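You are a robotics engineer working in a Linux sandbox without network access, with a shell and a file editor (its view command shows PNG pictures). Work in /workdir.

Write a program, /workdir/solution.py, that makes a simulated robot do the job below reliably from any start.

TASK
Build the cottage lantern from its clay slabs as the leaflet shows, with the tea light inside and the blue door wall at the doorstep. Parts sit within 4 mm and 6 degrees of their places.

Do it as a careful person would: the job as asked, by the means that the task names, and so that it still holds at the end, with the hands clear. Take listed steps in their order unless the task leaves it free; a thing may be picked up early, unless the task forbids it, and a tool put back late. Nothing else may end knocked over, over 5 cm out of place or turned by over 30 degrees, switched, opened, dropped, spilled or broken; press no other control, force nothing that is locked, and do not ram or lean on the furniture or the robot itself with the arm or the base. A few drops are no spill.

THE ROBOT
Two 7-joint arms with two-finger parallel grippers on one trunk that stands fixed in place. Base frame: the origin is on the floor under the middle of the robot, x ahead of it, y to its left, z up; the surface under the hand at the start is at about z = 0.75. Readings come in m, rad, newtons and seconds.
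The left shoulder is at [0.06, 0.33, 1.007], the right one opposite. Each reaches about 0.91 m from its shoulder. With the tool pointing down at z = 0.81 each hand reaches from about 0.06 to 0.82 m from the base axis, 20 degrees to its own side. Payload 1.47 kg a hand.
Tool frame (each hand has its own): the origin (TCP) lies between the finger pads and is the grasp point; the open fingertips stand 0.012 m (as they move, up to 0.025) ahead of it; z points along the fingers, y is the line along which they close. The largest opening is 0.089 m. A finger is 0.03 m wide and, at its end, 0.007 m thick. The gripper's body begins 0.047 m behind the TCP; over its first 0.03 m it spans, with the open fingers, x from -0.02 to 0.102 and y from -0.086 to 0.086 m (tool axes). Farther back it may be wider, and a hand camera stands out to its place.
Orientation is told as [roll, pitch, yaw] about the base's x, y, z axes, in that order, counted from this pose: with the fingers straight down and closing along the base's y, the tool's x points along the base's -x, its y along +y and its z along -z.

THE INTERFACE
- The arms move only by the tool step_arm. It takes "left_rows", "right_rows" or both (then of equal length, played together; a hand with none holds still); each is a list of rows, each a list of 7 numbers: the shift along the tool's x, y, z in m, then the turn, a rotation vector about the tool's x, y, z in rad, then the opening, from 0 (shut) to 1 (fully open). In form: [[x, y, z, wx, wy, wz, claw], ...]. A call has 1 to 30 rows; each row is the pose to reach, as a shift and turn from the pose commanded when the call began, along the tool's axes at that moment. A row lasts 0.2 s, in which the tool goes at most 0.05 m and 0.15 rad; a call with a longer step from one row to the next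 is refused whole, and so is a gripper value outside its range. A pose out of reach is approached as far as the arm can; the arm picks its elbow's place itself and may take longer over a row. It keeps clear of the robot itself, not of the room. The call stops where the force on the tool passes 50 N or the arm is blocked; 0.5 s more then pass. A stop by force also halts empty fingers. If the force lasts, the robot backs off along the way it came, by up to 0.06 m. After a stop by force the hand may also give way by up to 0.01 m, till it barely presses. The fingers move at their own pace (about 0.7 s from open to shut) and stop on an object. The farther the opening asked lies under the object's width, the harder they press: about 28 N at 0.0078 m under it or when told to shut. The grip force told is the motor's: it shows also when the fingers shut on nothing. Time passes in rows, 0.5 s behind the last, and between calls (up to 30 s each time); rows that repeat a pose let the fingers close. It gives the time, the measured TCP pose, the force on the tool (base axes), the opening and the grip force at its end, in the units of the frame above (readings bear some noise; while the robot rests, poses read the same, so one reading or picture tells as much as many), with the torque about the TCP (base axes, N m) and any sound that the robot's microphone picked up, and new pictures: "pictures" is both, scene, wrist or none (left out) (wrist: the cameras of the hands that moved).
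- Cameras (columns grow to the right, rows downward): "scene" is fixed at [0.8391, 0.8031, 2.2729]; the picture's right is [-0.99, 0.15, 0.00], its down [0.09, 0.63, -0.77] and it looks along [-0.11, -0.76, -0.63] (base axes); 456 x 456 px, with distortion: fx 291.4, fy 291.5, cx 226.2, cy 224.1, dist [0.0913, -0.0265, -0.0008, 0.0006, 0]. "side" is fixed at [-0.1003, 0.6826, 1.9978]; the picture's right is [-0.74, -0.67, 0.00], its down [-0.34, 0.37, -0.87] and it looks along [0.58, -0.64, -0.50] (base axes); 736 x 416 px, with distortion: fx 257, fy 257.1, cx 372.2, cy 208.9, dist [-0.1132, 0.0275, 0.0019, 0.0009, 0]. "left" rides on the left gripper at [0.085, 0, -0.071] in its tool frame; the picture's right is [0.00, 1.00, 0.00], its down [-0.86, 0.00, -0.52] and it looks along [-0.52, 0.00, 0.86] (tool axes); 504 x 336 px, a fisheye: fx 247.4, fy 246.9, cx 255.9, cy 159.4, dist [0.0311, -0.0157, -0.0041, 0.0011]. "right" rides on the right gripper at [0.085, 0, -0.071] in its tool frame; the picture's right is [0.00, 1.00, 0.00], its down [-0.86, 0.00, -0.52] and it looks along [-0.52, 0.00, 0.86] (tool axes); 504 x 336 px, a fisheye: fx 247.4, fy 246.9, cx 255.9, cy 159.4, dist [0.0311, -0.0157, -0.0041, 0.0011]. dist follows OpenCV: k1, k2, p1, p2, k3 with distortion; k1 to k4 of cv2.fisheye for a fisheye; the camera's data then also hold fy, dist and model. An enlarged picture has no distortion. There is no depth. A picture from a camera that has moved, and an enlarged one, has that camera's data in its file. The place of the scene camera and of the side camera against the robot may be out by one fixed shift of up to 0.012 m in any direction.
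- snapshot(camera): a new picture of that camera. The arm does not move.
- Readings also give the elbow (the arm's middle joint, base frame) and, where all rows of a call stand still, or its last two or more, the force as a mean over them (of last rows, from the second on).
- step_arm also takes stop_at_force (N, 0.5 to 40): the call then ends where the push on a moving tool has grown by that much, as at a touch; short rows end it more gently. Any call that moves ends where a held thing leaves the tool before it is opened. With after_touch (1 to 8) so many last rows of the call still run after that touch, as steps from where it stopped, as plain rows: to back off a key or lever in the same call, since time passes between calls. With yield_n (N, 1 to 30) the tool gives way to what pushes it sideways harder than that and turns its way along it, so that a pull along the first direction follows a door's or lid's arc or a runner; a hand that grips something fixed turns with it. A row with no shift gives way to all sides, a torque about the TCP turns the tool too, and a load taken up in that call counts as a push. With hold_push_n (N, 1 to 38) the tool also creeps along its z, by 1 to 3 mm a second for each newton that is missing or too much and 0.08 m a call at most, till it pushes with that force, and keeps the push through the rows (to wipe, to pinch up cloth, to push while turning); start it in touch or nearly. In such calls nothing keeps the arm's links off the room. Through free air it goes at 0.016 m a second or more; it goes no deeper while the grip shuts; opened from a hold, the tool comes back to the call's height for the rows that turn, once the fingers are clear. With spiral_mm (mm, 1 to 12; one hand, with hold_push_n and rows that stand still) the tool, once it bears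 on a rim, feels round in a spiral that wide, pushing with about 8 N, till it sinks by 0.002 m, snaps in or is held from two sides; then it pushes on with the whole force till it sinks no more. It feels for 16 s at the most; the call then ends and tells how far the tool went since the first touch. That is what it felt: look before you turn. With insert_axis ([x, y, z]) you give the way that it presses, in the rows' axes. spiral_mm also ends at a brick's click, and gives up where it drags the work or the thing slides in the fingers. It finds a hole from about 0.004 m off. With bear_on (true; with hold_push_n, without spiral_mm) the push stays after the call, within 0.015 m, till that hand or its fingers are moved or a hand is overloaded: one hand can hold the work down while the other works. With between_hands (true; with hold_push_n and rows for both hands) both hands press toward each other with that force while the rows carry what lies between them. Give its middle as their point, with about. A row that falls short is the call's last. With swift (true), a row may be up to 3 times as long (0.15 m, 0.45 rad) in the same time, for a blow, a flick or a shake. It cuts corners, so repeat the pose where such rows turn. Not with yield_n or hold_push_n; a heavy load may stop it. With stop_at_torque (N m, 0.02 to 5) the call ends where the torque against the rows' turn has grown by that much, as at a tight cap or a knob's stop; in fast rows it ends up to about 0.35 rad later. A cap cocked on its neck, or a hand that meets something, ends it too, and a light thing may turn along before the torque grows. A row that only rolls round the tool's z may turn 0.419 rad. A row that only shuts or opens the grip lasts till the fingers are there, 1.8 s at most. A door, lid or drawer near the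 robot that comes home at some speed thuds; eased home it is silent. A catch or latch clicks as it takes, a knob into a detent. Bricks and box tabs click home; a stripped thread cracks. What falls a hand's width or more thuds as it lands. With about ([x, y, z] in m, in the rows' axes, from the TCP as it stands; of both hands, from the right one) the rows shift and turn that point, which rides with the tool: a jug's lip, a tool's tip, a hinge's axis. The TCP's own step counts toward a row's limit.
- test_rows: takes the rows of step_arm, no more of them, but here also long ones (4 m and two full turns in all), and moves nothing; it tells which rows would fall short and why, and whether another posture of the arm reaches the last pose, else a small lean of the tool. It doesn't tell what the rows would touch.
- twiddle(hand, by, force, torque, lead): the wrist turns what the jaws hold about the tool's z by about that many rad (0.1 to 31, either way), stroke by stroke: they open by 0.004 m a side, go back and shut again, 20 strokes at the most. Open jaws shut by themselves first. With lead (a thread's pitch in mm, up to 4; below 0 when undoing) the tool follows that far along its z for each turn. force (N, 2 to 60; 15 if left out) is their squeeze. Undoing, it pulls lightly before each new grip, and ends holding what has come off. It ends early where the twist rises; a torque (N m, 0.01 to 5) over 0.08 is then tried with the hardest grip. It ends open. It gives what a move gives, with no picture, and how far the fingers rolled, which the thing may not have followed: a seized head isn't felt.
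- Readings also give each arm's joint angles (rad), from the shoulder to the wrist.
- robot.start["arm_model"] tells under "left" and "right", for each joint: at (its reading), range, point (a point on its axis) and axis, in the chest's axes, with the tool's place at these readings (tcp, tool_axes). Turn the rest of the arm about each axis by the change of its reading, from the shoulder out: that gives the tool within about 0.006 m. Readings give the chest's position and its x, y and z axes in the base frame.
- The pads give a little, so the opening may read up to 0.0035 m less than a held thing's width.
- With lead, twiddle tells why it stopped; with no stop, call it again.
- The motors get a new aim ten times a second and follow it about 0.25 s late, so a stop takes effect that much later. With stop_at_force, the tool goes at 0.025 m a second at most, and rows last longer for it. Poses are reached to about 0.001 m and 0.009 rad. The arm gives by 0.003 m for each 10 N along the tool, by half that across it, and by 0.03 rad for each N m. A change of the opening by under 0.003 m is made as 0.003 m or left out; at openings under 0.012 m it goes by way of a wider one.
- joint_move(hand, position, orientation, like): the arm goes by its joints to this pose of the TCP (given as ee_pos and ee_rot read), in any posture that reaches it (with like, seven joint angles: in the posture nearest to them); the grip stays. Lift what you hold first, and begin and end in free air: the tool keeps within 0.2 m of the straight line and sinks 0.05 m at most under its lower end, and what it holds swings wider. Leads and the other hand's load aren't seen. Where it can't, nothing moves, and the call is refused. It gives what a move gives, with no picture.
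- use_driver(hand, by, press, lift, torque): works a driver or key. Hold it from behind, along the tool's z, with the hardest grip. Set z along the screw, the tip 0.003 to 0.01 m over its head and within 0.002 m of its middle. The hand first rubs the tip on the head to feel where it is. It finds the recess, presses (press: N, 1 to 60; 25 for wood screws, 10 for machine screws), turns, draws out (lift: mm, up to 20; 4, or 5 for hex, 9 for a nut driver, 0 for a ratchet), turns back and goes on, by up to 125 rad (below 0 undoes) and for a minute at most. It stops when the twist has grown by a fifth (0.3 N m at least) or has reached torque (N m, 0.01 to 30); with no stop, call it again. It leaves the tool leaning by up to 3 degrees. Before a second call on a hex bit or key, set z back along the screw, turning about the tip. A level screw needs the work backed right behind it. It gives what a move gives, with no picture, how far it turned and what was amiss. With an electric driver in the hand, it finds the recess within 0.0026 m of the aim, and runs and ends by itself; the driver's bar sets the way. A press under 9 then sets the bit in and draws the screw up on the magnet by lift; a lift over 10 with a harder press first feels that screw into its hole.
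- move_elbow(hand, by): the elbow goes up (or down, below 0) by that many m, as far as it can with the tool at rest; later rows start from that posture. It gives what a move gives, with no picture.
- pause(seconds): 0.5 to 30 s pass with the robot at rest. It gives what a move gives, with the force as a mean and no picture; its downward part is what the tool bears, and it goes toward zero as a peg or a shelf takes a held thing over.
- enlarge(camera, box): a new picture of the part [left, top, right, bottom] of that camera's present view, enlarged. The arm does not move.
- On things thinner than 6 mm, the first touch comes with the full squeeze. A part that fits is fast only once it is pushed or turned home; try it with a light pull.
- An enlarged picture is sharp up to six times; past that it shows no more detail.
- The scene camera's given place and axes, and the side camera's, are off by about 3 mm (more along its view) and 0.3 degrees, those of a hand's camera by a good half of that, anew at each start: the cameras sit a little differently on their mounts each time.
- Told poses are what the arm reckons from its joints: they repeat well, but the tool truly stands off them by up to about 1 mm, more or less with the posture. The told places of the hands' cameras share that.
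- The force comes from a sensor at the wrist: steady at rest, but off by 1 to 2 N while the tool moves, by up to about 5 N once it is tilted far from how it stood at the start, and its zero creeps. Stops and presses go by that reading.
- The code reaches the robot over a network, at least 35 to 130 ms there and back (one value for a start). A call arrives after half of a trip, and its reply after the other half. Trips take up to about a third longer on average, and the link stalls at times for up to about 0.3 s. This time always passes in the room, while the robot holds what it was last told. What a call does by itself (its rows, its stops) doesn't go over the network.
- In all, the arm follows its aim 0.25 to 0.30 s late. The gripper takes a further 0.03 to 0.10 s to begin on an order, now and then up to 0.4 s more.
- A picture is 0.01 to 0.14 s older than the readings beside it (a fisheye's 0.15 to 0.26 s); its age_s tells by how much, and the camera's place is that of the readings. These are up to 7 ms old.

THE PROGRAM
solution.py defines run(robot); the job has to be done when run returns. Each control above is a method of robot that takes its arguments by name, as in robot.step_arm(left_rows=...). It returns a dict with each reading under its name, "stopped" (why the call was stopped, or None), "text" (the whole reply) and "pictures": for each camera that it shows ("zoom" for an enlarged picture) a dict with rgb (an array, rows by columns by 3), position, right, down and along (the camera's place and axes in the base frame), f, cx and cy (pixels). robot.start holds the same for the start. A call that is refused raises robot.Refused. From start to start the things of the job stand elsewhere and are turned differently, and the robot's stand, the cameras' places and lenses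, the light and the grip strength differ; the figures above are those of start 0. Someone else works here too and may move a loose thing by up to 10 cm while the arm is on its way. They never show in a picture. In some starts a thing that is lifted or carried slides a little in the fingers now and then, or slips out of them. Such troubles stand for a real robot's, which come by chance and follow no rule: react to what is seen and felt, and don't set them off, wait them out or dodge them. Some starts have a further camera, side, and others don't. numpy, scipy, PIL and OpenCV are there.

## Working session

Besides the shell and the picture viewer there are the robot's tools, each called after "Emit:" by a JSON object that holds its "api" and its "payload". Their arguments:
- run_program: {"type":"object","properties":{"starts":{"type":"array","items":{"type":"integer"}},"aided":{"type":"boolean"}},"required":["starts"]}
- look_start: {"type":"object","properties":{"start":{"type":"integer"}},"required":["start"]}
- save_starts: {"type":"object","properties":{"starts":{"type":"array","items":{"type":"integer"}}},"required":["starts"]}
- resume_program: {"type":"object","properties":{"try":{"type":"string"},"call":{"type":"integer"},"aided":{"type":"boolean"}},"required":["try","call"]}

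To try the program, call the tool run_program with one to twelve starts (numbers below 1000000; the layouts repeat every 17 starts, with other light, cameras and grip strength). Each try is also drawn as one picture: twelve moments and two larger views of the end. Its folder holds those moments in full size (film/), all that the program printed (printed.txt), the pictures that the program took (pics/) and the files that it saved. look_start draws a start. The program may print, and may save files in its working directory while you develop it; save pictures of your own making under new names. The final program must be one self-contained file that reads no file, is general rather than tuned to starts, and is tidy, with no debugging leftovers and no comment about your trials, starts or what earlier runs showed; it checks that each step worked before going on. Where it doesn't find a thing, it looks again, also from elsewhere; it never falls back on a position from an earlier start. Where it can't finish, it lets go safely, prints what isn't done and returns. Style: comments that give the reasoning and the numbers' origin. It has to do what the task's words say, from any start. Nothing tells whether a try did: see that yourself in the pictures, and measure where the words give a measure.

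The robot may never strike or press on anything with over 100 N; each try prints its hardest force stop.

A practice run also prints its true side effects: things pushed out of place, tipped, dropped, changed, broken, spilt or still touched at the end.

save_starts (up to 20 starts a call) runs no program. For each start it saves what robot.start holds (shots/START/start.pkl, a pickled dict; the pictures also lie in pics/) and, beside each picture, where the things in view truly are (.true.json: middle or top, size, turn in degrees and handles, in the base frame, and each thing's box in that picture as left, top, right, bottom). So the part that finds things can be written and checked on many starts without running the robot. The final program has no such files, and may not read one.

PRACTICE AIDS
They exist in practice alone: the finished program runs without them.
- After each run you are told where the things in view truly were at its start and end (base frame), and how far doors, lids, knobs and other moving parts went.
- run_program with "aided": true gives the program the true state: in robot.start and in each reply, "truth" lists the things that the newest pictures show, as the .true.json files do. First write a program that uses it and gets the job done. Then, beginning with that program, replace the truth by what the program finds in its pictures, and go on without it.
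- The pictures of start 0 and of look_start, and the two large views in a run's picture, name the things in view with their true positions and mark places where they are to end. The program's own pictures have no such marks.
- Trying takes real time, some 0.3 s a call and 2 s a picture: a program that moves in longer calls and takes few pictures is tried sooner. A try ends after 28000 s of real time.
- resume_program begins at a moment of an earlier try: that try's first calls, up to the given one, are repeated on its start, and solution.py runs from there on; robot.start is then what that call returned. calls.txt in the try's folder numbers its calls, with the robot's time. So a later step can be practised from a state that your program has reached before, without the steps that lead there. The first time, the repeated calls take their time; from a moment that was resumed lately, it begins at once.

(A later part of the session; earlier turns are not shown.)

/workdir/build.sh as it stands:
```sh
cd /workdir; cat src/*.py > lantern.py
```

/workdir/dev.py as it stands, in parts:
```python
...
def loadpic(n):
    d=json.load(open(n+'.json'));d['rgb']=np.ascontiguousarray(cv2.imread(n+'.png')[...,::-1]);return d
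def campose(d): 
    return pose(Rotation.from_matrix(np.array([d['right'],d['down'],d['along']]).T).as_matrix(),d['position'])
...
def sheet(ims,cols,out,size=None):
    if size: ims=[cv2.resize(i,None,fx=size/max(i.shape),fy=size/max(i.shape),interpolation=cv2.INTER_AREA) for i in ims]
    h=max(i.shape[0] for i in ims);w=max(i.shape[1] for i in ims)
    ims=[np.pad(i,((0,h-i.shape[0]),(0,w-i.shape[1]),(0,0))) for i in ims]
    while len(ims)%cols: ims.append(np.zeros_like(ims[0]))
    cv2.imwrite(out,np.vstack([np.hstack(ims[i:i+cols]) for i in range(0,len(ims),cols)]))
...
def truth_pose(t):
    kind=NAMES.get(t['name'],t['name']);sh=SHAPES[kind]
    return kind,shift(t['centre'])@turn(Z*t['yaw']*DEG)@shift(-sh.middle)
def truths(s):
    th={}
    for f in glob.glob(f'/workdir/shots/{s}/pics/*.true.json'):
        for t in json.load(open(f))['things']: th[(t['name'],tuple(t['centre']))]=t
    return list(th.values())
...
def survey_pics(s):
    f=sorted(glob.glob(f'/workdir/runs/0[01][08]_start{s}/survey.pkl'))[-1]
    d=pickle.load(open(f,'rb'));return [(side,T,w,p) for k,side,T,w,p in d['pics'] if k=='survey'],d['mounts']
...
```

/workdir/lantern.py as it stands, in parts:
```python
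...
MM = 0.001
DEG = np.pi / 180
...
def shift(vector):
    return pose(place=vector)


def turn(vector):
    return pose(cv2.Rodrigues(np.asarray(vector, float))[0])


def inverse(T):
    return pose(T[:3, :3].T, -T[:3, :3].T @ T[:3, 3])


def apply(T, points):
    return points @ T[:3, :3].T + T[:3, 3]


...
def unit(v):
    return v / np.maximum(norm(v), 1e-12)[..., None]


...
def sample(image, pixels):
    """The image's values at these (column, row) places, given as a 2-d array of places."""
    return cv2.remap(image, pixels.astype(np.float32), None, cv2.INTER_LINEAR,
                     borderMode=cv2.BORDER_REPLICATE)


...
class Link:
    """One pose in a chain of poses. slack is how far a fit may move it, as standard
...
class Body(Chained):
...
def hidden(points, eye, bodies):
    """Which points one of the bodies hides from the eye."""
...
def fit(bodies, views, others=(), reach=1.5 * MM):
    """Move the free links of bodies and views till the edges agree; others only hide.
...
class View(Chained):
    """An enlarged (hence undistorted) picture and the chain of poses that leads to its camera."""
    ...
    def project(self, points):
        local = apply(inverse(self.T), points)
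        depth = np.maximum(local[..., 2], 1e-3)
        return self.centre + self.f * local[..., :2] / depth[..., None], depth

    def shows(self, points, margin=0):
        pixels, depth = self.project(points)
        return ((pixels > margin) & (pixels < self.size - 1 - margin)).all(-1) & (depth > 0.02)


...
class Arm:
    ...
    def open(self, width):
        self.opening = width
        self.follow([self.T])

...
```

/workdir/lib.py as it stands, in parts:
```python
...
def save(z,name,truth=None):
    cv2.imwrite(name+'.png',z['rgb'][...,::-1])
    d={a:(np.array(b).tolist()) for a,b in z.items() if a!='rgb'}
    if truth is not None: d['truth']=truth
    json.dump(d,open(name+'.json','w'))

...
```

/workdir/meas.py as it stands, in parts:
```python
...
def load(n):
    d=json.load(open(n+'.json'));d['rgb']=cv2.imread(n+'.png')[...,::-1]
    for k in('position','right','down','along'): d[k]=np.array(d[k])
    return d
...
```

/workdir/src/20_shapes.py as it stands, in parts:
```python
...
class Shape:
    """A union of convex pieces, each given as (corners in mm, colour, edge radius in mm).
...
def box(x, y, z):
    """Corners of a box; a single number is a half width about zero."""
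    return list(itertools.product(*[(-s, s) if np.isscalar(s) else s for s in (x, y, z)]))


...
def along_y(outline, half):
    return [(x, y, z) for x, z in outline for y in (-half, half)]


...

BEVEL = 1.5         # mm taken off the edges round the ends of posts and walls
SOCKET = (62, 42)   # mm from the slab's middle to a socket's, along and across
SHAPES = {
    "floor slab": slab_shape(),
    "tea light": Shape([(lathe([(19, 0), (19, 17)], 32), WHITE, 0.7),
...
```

View /workdir/v/a.png

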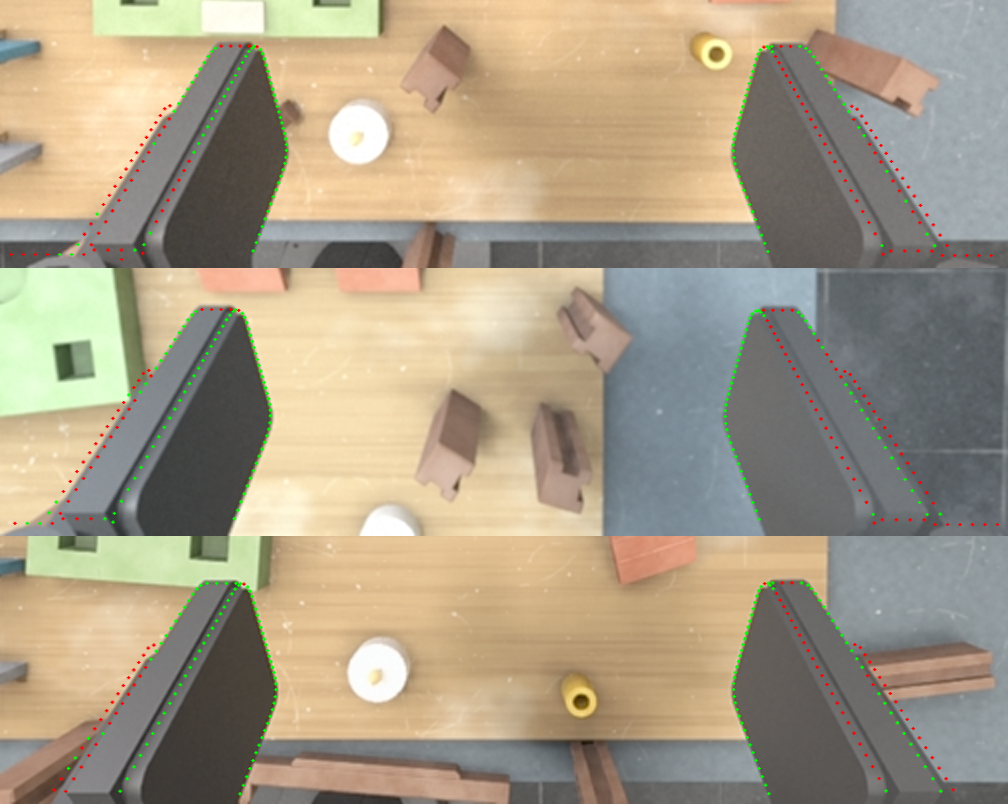

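```bash
cd /workdir && python - <<'E'
s=open('src/20_shapes.py').read()
s=s.replace('''BEVEL = 1.5 ''','''def leaflet_shape():
    """Origin in the middle of its lower edge; it leans 30 degrees back, toward +x."""
    return Shape([(along_y([(0, 0), (0, 3), (152, 267), (190, 0)], 210), WHITE, 0)], spacing=7)


def finger_shape():
    """Origin in the middle of the pad's tip; y leads away from the other finger."""
    corner = [(10.5 + 5 * np.cos(a), -5 + 5 * np.sin(a)) for a in np.linspace(0, np.pi / 2, 4)]
    outline = [(side * x, z) for x, z in [*corner, (15.5, -40)] for side in (1, -1)]
    pad = [(x, y, z) for x, z in outline for y in (0, 6.5)]
    return Shape([(b, DARK, 0.3) for b in (pad, box(8.5, (6.5, 12), (-40, -10)), box(15, (2, 18), (-52, -40)))])


BEVEL = 1.5 ''')
s=s.replace('''SHAPES = {
''','''FINGER = finger_shape()
SHAPES = {
    "board": Shape([(box(160, 400, (0, 10)), BOARD, 0.5)], spacing=8),
    "leaflet": leaflet_shape(),
''')
open('src/20_shapes.py','w').write(s)
E
sh build.sh; cat > col.py <<'E'
from dev import *
def tip(w): return (25.2-55+np.sqrt(55**2-(w/MM/2-9)**2))*MM
def feats(rgb):
    l=np.log(rgb.astype('f')+8);return np.stack([l[...,0]-l[...,1],l[...,1]-l[...,2],l.mean(-1)],-1)
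data=[]
for s in (0,1,2,3,6,8,11,16):
    pics,m=survey_pics(s)
    mounts={sd:Link(m[sd],[2,2,2,.15,.15,.15]) for sd in m};vs=[]
    for sd,_,w,p in pics:
        tool=Link(campose(p)@inverse(m[sd]),[.4,.4,.4,.07,.07,.07])
        v=View(p,[tool,mounts[sd]],[Body(FINGER,tool,turn(Z*k*np.pi)@shift([0,w/2,tip(w)])) for k in(0,1)]);v.side=sd;vs.append(v)
    B=[]
    for t in truths(s):
        if t['tilt']==0:
            k,T=truth_pose(t);B.append(Body(SHAPES[k],Link(T,[.5,.5,.3,.05,.05,.5])));B[-1].kind=k
    fit(B,vs,reach=3*MM)
    lg=[b for b in B if b.kind=='long grey wall'][0].T
    board=Body(SHAPES['board'],Link(lg@turn(Z*90*DEG)@shift([.11,-.19,-.01]),[10,10,.1,.01,.01,1]));fit([board],vs,B,reach=8*MM)
    print(s,np.round([b.support for b in B],1),board.support,(inverse(lg)@board.T)[:3,3].round(3))
    for i,v in enumerate(vs):
        F=feats(v.smooth);eye=v.T[:3,3]
        for b in B+[board]:
            sh=b.shape;P=apply(b.T,sh.points);N=sh.normals@b.T[:3,:3].T
            c=(N*unit(eye-P)).sum(1);k=np.flatnonzero((c>.15)&v.shows(P,3))[:400]
            k=k[~hidden(P[k]+N[k]*.3*MM,eye,B+v.hiders)]
            if len(k):
                f=sample(F,v.project(P[k])[0][None])[0]
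                data+=[(s,v.side=='left',i,sh.colours[j],c[j],N[j,2],*ff) for j,ff in zip(k,f)]
        P=apply(board.T,np.c_[np.random.uniform(-.05,.3,200),np.random.choice([-1,1],200)*np.random.uniform(.41,.46,200),np.zeros(200)]);P=P[v.shows(P,3)]
        if len(P): data+=[(s,v.side=='left',i,TABLE,1,1,*ff) for ff in sample(F,v.project(P)[0][None])[0]]
D=np.array(data,float);np.save('col.npy',D)
E
python col.py; cat > col2.py <<'E'
from dev import *
np.set_printoptions(precision=2,suppress=True,linewidth=150)
D=np.load('col.npy');names='BOARD TABLE DARK GREEN BROWN RED YELLOW BLUE CREAM GREY WHITE'.split()
E=D.copy()
for s in np.unique(D[:,0]):
  for sd in(0,1):
    k=(D[:,0]==s)&(D[:,1]==sd);bm=np.median(D[k&(D[:,3]==BOARD)&(D[:,5]>.9),6:],0);tm=np.median(D[k&(D[:,3]==TABLE),6:],0)
    print(s,sd,bm,tm,bm-tm,np.array([np.median(D[k&(D[:,3]==BOARD)&(D[:,2]==i),8]) for i in np.unique(D[k,2])]))
    E[k,6:]-=bm
cols=[(80,170,230),(150,110,80),(0,0,0),(0,200,0),(30,50,110),(0,0,255),(0,255,255),(255,100,0),(255,0,255),(128,128,128),(255,255,255)]
ims=[]
for a,b,r in((6,7,[(-1.1,.7),(-1,.8)]),(6,8,[(-1.1,.7),(-1.4,.6)])):
    im=np.full((750,750,3),30,'u1')
    for e in np.random.permutation(E)[:40000]:
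        cv2.circle(im,(int((e[a]-r[0][0])/(r[0][1]-r[0][0])*750),int(750-(e[b]-r[1][0])/(r[1][1]-r[1][0])*750)),1,cols[int(e[3])],-1)
    ims.append(im)
sheet(ims,2,'v/a.png')
E
python col2.py
```

```text
0 [0.9 0.6 0.6 0.7 0.8 0.7 0.7 0.7 0.7 0.6 0.5 0.7 0.7 0.5 0.7] 0.9535266095331457 [ 0.195  0.111 -0.01 ]
1 [0.9 0.7 0.7 0.7 0.7 0.7 0.7 0.8 0.7 0.7 0.5 0.7 0.5 0.6 0.6] 0.816504736777743 [ 0.194  0.109 -0.01 ]
2 [0.9 0.7 0.7 0.7 0.7 0.6 0.6 0.7 0.7 0.7 0.5 0.8 0.7 0.7] 0.9180218176161906 [ 0.195  0.11  -0.01 ]
3 [0.8 0.6 0.7 0.7 0.7 0.6 0.7 0.7 0.6 0.5 0.6 0.7 0.6 0.6 0.7] 0.9030160687127168 [ 0.195  0.111 -0.01 ]
6 [0.8 0.7 0.7 0.6 0.7 0.7 0.6 0.7 0.7 0.6 0.6 0.7 0.7 0.6 0.7] 0.8892192564042678 [ 0.192  0.111 -0.01 ]
8 [0.8 0.7 0.7 0.7 0.7 0.7 0.7 0.7 0.6 0.6 0.6 0.6 0.6 0.6 0.6] 0.8782089188601836 [ 0.194  0.113 -0.01 ]
11 [0.9 0.7 0.7 0.6 0.6 0.6 0.7 0.5 0.6 0.4 0.6 0.5 0.6] 0.883918896564704 [ 0.193  0.111 -0.01 ]
16 [0.8 0.7 0.7 0.7 0.8 0.7 0.6 0.6 0.7 0.6 0.6 0.6 0.6 0.6] 0.8422249221600839 [ 0.195  0.109 -0.01 ]
0.0 0 [0.23 0.35 5.13] [-0.06 -0.03  5.  ] [0.29 0.39 0.13] [5.11 5.15 5.15 5.11]
0.0 1 [0.21 0.38 5.15] [-0.07 -0.02  5.13] [0.28 0.4  0.03] [5.16 5.23 5.14 5.12]
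1.0 0 [0.15 0.29 5.19] [-0.13 -0.08  5.07] [0.28 0.38 0.12] [5.08 5.17 5.24 5.23]
1.0 1 [0.2  0.32 5.07] [-0.09 -0.07  5.07] [0.29 0.4  0.01] [5.09 5.05 5.18 5.05]
2.0 0 [0.22 0.37 5.08] [-0.07 -0.03  4.86] [0.29 0.39 0.22] [5.09 5.08 5.08 5.07]
2.0 1 [0.22 0.35 5.07] [-0.07 -0.06  5.08] [ 0.29  0.4  -0.01] [5.06 5.08 5.05 5.11]
3.0 0 [0.23 0.36 5.06] [-0.06 -0.03  4.89] [0.29 0.4  0.17] [5.03 5.1  5.06 5.05]
3.0 1 [0.15 0.31 5.13] [-0.13 -0.08  5.16] [ 0.28  0.39 -0.03] [5.15 5.11 5.17 5.11]
6.0 0 [0.22 0.35 5.23] [-0.06 -0.03  5.1 ] [0.28 0.38 0.13] [5.21 5.2  5.24 5.27]
6.0 1 [0.19 0.39 5.16] [-0.09 -0.01  5.19] [ 0.28  0.4  -0.03] [5.18 5.13 5.16 5.18]
8.0 0 [0.31 0.42 5.08] [0.02 0.04 4.91] [0.29 0.39 0.17] [5.06 5.05 5.11 5.13]
8.0 1 [0.2  0.33 5.27] [-0.07 -0.05  5.22] [0.28 0.38 0.05] [5.29 5.27 5.24 5.29]
11.0 0 [0.21 0.35 5.02] [-0.09 -0.05  4.83] [0.29 0.39 0.19] [5.05 5.04 5.   4.97]
11.0 1 [0.18 0.35 5.05] [-0.12 -0.06  5.02] [0.29 0.41 0.03] [5.15 5.05 5.   5.02]
16.0 0 [0.21 0.35 5.14] [-0.07 -0.03  4.97] [0.28 0.39 0.16] [5.12 5.21 5.17 5.08]
16.0 1 [0.19 0.35 5.18] [-0.1  -0.05  5.11] [0.29 0.4  0.07] [5.23 5.26 5.13 5.11]
```

View /workdir/v/a.png

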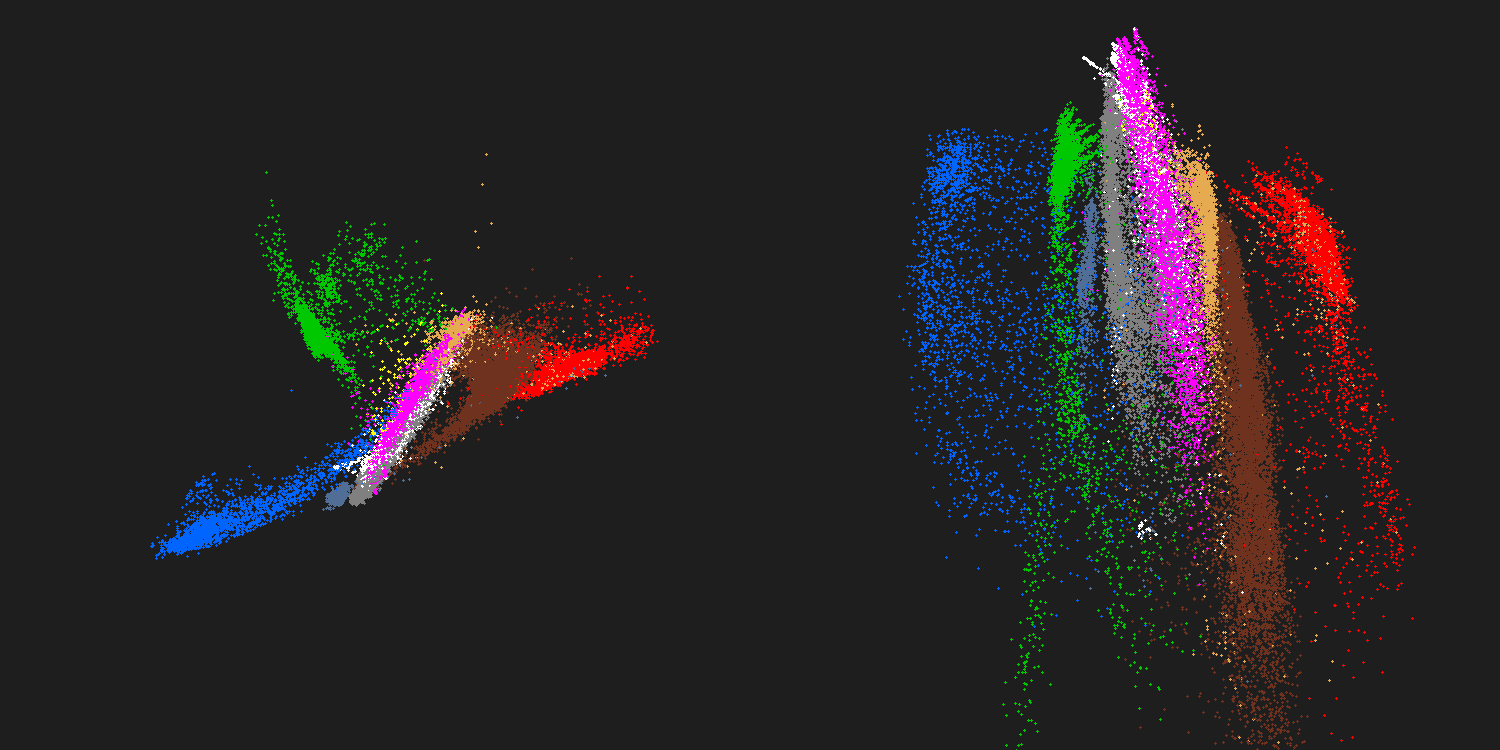

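```bash
cd /workdir && cat > col3.py <<'E'
from dev import *
np.set_printoptions(precision=2,suppress=True,linewidth=150)
names='BOARD TABLE DARK GREEN BROWN RED YELLOW BLUE CREAM GREY WHITE'.split()
def feats(rgb):
    l=np.log(rgb.astype('f')+8);return np.stack([l[...,0]-l[...,1],l[...,1]-l[...,2],l.mean(-1)],-1)
c=pickle.load(open('cal0.pkl','rb'));B=[Body(SHAPES[k],T) for k,T in c['B']];data=[]
for n,T in c['V']:
    b=os.path.basename(n);left=b.startswith(('door','long','short','win','gable','beamend2'))
    v=View(loadpic(n),[T]);F=feats(v.smooth)-([.21,.38,5.13] if left else [.23,.35,5.13]);eye=T[:3,3]
    for b in B:
        sh=b.shape;P=apply(b.T,sh.points);N=sh.normals@b.T[:3,:3].T
        cc=(N*unit(eye-P)).sum(1);k=np.flatnonzero((cc>.3)&v.shows(P,3))[:400]
        k=k[~hidden(P[k]+N[k]*.3*MM,eye,B)]
        if len(k): data+=[(sh.colours[j],N[j,2],*ff) for j,ff in zip(k,sample(F,v.project(P[k])[0][None])[0])]
C=np.array(data)
D=np.load('col.npy')
for s in np.unique(D[:,0]):
  for sd in(0,1):
    k=(D[:,0]==s)&(D[:,1]==sd);bm=np.median(D[k&(D[:,3]==BOARD)&(D[:,5]>.9),6:],0);bm[2]=5.13;D[k,6:]-=bm
D=D[D[:,4]>.4][:,[3,5,6,7,8]]
for c,n in enumerate(names):
    for nm,A in(('far',D),('near',C)):
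        for f,k in(('up',A[:,1]>.7),('side',A[:,1]<.3)):
            a=A[k&(A[:,0]==c),2:]
            if len(a)>20: q=np.percentile(a,[16,50,84],axis=0);print(f'{n:7}{nm:5}{f:5}',q[1],(q[2]-q[0])/2)
E
python col3.py
```

```text
BOARD  far  up    [ 0.    0.   -0.02] [0.02 0.04 0.15]
TABLE  far  up    [-0.29 -0.39 -0.12] [0.02 0.02 0.16]
GREEN  far  up    [-0.35  0.    0.14] [0.02 0.02 0.11]
GREEN  far  side  [-0.3   0.11 -0.64] [0.11 0.07 0.33]
GREEN  near up    [-0.36  0.02  0.04] [0.01 0.03 0.14]
GREEN  near side  [-0.28  0.17 -0.98] [0.1  0.05 0.24]
BROWN  far  up    [ 0.06 -0.15 -0.19] [0.02 0.03 0.15]
BROWN  far  side  [ 0.11 -0.12 -0.69] [0.04 0.05 0.29]
BROWN  near up    [ 0.07 -0.14 -0.33] [0.02 0.02 0.17]
BROWN  near side  [ 0.12 -0.08 -1.12] [0.04 0.05 0.34]
RED    far  up    [ 0.26 -0.08 -0.08] [0.05 0.03 0.13]
RED    far  side  [ 0.34 -0.04 -0.6 ] [0.08 0.04 0.3 ]
RED    near up    [ 0.3  -0.08 -0.22] [0.03 0.01 0.15]
RED    near side  [ 0.38 -0.04 -0.77] [0.06 0.05 0.3 ]
YELLOW far  side  [-0.14 -0.11  0.23] [0.05 0.1  0.16]
YELLOW near up    [-0.07  0.36 -0.01] [0.16 0.26 0.7 ]
YELLOW near side  [ 0.13  0.59 -0.78] [0.06 0.2  0.34]
BLUE   far  up    [-0.6  -0.45  0.09] [0.1  0.06 0.14]
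BLUE   far  side  [-0.56 -0.43 -0.43] [0.21 0.12 0.25]
BLUE   near up    [-0.67 -0.52 -0.13] [0.05 0.02 0.24]
BLUE   near side  [-0.59 -0.43 -0.93] [0.05 0.03 0.17]
CREAM  far  up    [-0.19 -0.31  0.37] [0.03 0.05 0.1 ]
CREAM  far  side  [-0.09 -0.12 -0.01] [0.03 0.05 0.18]
CREAM  near up    [-0.16 -0.24  0.23] [0.04 0.08 0.27]
CREAM  near side  [-0.07 -0.1  -0.3 ] [0.04 0.05 0.21]
GREY   far  up    [-0.23 -0.37  0.21] [0.03 0.04 0.14]
GREY   far  side  [-0.19 -0.33 -0.26] [0.06 0.09 0.17]
GREY   near up    [-0.24 -0.38  0.07] [0.01 0.01 0.24]
GREY   near side  [-0.17 -0.29 -0.71] [0.03 0.03 0.15]
WHITE  far  up    [-0.21 -0.33  0.39] [0.03 0.03 0.09]
WHITE  far  side  [-0.12 -0.24  0.01] [0.05 0.08 0.26]
WHITE  near up    [-0.22 -0.35  0.42] [0.02 0.02 0.06]
WHITE  near side  [-0.09 -0.17 -0.28] [0.04 0.06 0.22]
```

```bash
cd /workdir && ls && wc -l src/*.py
```

```text
__pycache__
build.sh
cal0.pkl
col.npy
col.py
col2.py
col3.py
dev.py
faces.py
lantern.py
lib.py
meas.py
mont.py
pics
runs
shots
solution.py
src
start0
survey_sol.py
t1.py
t2.py
t3.py
t4.py
t5.py
t6.py
v
   58 src/10_geometry.py
  202 src/20_shapes.py
   11 src/30_views.py
  169 src/40_fit.py
   21 src/45_view.py
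  165 src/60_arm.py
  626 total
```

```bash
cd /workdir && cat src/10_geometry.py src/20_shapes.py
```

```text
import itertools
from functools import lru_cache, reduce

import cv2
import numpy as np
from scipy.spatial import ConvexHull
from scipy.spatial.transform import Rotation

MM = 0.001
DEG = np.pi / 180
X, Y, Z = np.eye(3)


# ------------------------------------------------------------------ poses (4 x 4, metres)

def pose(axes=np.eye(3), place=(0, 0, 0)):
    T = np.eye(4)
    T[:3, :3], T[:3, 3] = axes, place
    return T


def shift(vector):
    return pose(place=vector)


def turn(vector):
    return pose(cv2.Rodrigues(np.asarray(vector, float))[0])


def inverse(T):
    return pose(T[:3, :3].T, -T[:3, :3].T @ T[:3, 3])


def apply(T, points):
    return points @ T[:3, :3].T + T[:3, 3]


def rotvec(T):
    return Rotation.from_matrix(T[:3, :3]).as_rotvec()


def norm(v):
    return np.linalg.norm(v, axis=-1)


def unit(v):
    return v / np.maximum(norm(v), 1e-12)[..., None]


def level(angle):
    return np.array([np.cos(angle), np.sin(angle), 0.0])


def frame(z, x, place=(0, 0, 0)):
    """The pose with this z axis whose x axis is as near to x as it can be."""
    z = unit(z)
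    x = unit(x - z * (x @ z))
    return pose(np.column_stack([x, np.cross(z, x), z]), place)


# ------------------------------------------------------------------ shapes

COLOURS = BOARD, TABLE, DARK, GREEN, BROWN, RED, YELLOW, BLUE, CREAM, GREY, WHITE = range(11)


class Shape:
    """A union of convex pieces, each given as (corners in mm, colour, edge radius in mm).

    It keeps the pieces' planes (to tell what hides what), samples of the surface (for colour
    and clearance) and samples of the edges (to fit pictures). rims are the round holes' edges,
    as (radius, height, facing up or down), which convex pieces cannot give.
    """

    def __init__(self, pieces, rims=(), spacing=2.0):
        hulls = [ConvexHull(np.array(corners, float) * MM) for corners, _, _ in pieces]
        planes = [np.unique(hull.equations.round(6) + 0.0, axis=0) for hull in hulls]
        self.planes = np.vstack(planes)
        self.first_plane = np.cumsum([0] + [len(p) for p in planes[:-1]])
        self.corners = np.vstack([hull.points[hull.vertices] for hull in hulls])
        self.middle = (self.corners.min(0) + self.corners.max(0)) / 2
        self.radius = norm(self.corners - self.middle).max()
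        self.colour = pieces[0][1]
        self._sample_faces(hulls, pieces, spacing * MM)
        self._sample_edges(hulls, pieces, rims, 0.75 * spacing * MM)
        self.cloud = np.vstack([self.corners, self.points[::4], self.edges[::3]])

    def contains(self, points):
        outside = points @ self.planes[:, :3].T + self.planes[:, 3]
        return (np.maximum.reduceat(outside, self.first_plane, axis=1) < 1e-6).any(1)

    def hides(self, points, eye):
        """Which points have a piece between them and the eye (all in the shape's axes)."""
        at_point = points @ self.planes[:, :3].T + self.planes[:, 3]
        at_eye = self.planes[:, :3] @ eye + self.planes[:, 3]
        crossing = at_point / (at_point - at_eye + 1e-12)
        enter = np.maximum.reduceat(np.where(at_point > 0, np.where(at_eye > 0, 2, crossing), 0),
                                    self.first_plane, axis=1)
        leave = np.minimum.reduceat(np.where(at_eye > 0, crossing, 1), self.first_plane, axis=1)
        eye_outside = np.maximum.reduceat(at_eye, self.first_plane) > 0
        return ((enter < leave) & eye_outside).any(1)

    def _sample_faces(self, hulls, pieces, spacing):
        """Evenly spread points (a low-discrepancy sequence), each standing for spacing^2."""
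        triangles = np.vstack([hull.points[hull.simplices] for hull in hulls])
        normals = np.vstack([hull.equations[:, :3] for hull in hulls])
        colours = np.concatenate([[piece[1]] * len(hull.simplices)
                                  for hull, piece in zip(hulls, pieces)])
        sides = triangles[:, 1:] - triangles[:, :1]
        running_area = np.cumsum(norm(np.cross(sides[:, 0], sides[:, 1])) / 2)
        count = np.arange(int(running_area[-1] / spacing ** 2))
        owner = np.searchsorted(running_area, (count + 0.5) * spacing ** 2)
        share = np.outer(count, [0.7548776662, 0.5698402910]) % 1
        share = np.where(share.sum(1, keepdims=True) > 1, 1 - share, share)
        points = triangles[owner, 0] + np.einsum("nk,nkj->nj", share, sides[owner])
        keep = np.flatnonzero(~self.contains(points + 0.1 * MM * normals[owner]))
        keep = np.random.default_rng(0).permutation(keep)
        self.points, self.normals = points[keep], normals[owner[keep]]
        self.colours, self.patch = colours[owner[keep]], spacing ** 2

    def _sample_edges(self, hulls, pieces, rims, spacing):
        rows = []
        for hull, (_, colour, radius) in zip(hulls, pieces):
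            for face, neighbours in enumerate(hull.neighbors):
                for opposite, other in enumerate(neighbours):
                    n1, n2 = hull.equations[face, :3], hull.equations[other, :3]
                    if other < face or n1 @ n2 > 0.9999:
                        continue
                    a, b = hull.points[np.delete(hull.simplices[face], opposite)]
                    count = max(1, round(norm(b - a) / spacing))
                    rows += [[*(a + (b - a) * (k + 0.5) / count), *n1, *n2, radius * MM, colour]
                             for k in range(count)]
        rows = np.array(rows)
        at, n1, n2 = rows[:, :3], rows[:, 3:6], rows[:, 6:9]
        # Where a neighbouring piece carries a face on, the seam is no edge.
        for way in (n1 + n2, n1 - n2, n2 - n1):
            rows[self.contains(at + 0.2 * MM * unit(way) + 0.02 * MM * np.cross(n1, n2)), 9] = -1
        rows = rows[rows[:, 9] >= 0]
        solid = len(rows)
        for radius, height, facing in rims:
            for angle in np.arange(0, 2 * np.pi, spacing / (radius * MM)):
                point = (radius * level(angle) + height * Z) * MM
                rows = np.vstack([rows, [*point, *(facing * Z), *-level(angle), 0, self.colour]])
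        order = np.random.default_rng(0).permutation(len(rows))
        rows, self.is_rim = rows[order], order >= solid
        self.edges, self.left, self.right = rows[:, :3], rows[:, 3:6], rows[:, 6:9]
        self.rounding, self.edge_colours, self.edge_spacing = rows[:, 9], rows[:, 10].astype(int), spacing


def box(x, y, z):
    """Corners of a box; a single number is a half width about zero."""
    return list(itertools.product(*[(-s, s) if np.isscalar(s) else s for s in (x, y, z)]))


def lathe(profile, sides=24):
    return [radius * level(2 * np.pi * k / sides) + height * Z
            for radius, height in profile for k in range(sides)]


def along_x(outline, half):
    return [(x, y, z) for y, z in outline for x in (-half, half)]


def along_y(outline, half):
    return [(x, y, z) for x, z in outline for y in (-half, half)]


def mirrored(corners, axis):
    return np.array(corners, float) * (1 - 2 * axis)


def slab_shape():
    """Origin in the middle of the top face; x along the long side; the doorstep at -y."""
    (x0, x1), (y0, y1) = [(s - 12.3, s + 12.3) for s in SOCKET]
    blocks = [box(92, 73.8, (-22, -16)), box(92, y0, (-16, 0))]
    for side in (box(92, (y1, 73.8), (-16, 0)), box(x0, (y0, y1), (-16, 0)),
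                 box((x1, 92), (y0, y1), (-16, 0)), box((-92, -x1), (y0, y1), (-16, 0))):
        blocks += [side, mirrored(side, Y)]
    step = (box(20, (-71.1, -50.2), (0, 4)), CREAM, 1)
    return Shape([(b, GREEN, 0.3) for b in blocks] + [step], [(19.9, 0, 1)], spacing=3.5)


def bevelled(x, y, z, whole):
    """The corners of a block that is cut from a part (whole: its ranges) with bevelled ends."""
    (x0, x1), (y0, y1), (z0, z1) = np.array(whole) + [BEVEL, -BEVEL]
    return box(x, y, np.clip(z, z0, z1)) + box(np.clip(x, x0, x1), np.clip(y, y0, y1), z)


def post_shape():
    """Origin in the middle; the grooves are in the faces at -x and -y."""
    whole = [(-12, 12), (-12, 12), (-46, 46)]
    strips = [((-7.5, 12), (-7.5, 12)), ((-12, -7.5), (4.6, 12)), ((4.6, 12), (-12, -7.5)),
              ((-12, -4.6), (-12, -7.5)), ((-12, -7.5), (-7.5, -4.6))]
    return Shape([(bevelled(x, y, whole[2], whole), BROWN, 0.5) for x, y in strips])


def wall_shape(half, colour, openings=(), sill=0, lintel=0, top=38, crown=()):
    """Origin in the middle of the foot; x along the wall. openings are ranges of x."""
    whole = [(-half, half), (-4, 4), (0, 100 if crown else top)]
    ends = [-half, *itertools.chain(*openings), half] if openings else []
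    blocks = [(whole[0], (lintel, top))] + [(whole[0], (0, sill))] * (sill > 0)
    blocks += [(pier, (sill, lintel)) for pier in zip(ends[::2], ends[1::2])]
    blocks = [bevelled(x, whole[1], z, whole) for x, z in blocks] + list(crown)
    return Shape([(b, colour, 0.3) for b in blocks])


def gable_shape():
    horn = along_y([(7.5, 58), (24.2, 58), (7.5, 71)], 4)
    shoulders = along_y([(-34, 50.4), (34, 50.4), (24.2, 58), (-24.2, 58)], 4)
    return wall_shape(34, CREAM, [(-9, 9)], 9.5, 27.5, 50.4, [shoulders, horn, mirrored(horn, X)])


def beam_shape():
    """Origin in the middle of the keel's underside; x along the beam; a finial on each end."""
    body = along_x([(-7, 5.6), (7, 5.6), (7, 18.4), (0, 22.9), (-7, 18.4)], 91)
    keel = box(57.5, 6, (3, 5.6)) + box(55, 4, (0, 1))
    finial = box((83.3, 90.7), 6.6, (18.4, 30)) + box((86.3, 90.7), 3.8, (35, 35.7))
    return Shape([(b, BROWN, 0.5) for b in (body, keel, finial, mirrored(finial, X))])


def roof_shape(handle):
    """Origin between the eaves' undersides; x along the ridge."""
    slope = along_x([(0, 44.5), (64.2, 0), (67.8, 5.6), (0, 52.6)], 26.8)
    return Shape([(slope, RED, 0.3), (mirrored(slope, Y), RED, 0.3)] + handle, spacing=2.5)


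def leaflet_shape():
    """Origin in the middle of its lower edge; it leans 30 degrees back, toward +x."""
    return Shape([(along_y([(0, 0), (0, 3), (152, 267), (190, 0)], 210), WHITE, 0)], spacing=7)


def finger_shape():
    """Origin in the middle of the pad's tip; y leads away from the other finger."""
    corner = [(10.5 + 5 * np.cos(a), -5 + 5 * np.sin(a)) for a in np.linspace(0, np.pi / 2, 4)]
    outline = [(side * x, z) for x, z in [*corner, (15.5, -40)] for side in (1, -1)]
    pad = [(x, y, z) for x, z in outline for y in (0, 6.5)]
    return Shape([(b, DARK, 0.3) for b in (pad, box(8.5, (6.5, 12), (-40, -10)), box(15, (2, 18), (-52, -40)))])


BEVEL = 1.5         # mm taken off the edges round the ends of posts and walls
SOCKET = (62, 42)   # mm from the slab's middle to a socket's, along and across
FINGER = finger_shape()
SHAPES = {
    "board": Shape([(box(160, 400, (0, 10)), BOARD, 0.5)], spacing=8),
    "leaflet": leaflet_shape(),
    "floor slab": slab_shape(),
    "tea light": Shape([(lathe([(19, 0), (19, 17)], 32), WHITE, 0.7),
                        (lathe([(3, 17), (4.5, 24), (3.6, 29), (0.9, 36)], 12), YELLOW, 0)], spacing=1.5),
    "corner post": post_shape(),
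    "door wall": wall_shape(54, BLUE, [(-12, 12)], 0, 27),
    "long grey wall": wall_shape(54, GREY),
    "short grey wall": wall_shape(34, GREY),
    "window wall": wall_shape(54, CREAM, [(-35, -17), (17, 35)], 9.5, 27.5),
    "gable wall": gable_shape(),
    "ridge beam": beam_shape(),
    "crested roof": roof_shape([(box(18.4, 5, (48, 70.4)), RED, 2)]),
    "chimney roof": roof_shape([(box(11, 11, (44, 70.5)), GREY, 0.7),
                                (lathe([(5, 70.5), (5, 79.5), (1.5, 82.5)], 16), GREY, 0)]),
    "chimney pot": Shape([(lathe([(9.8, 0), (10.5, 1.0), (9.5, 24)]), YELLOW, 0)],
                         [(5.5, 24, 1), (5.5, 0, -1)], spacing=1.0),
}
```

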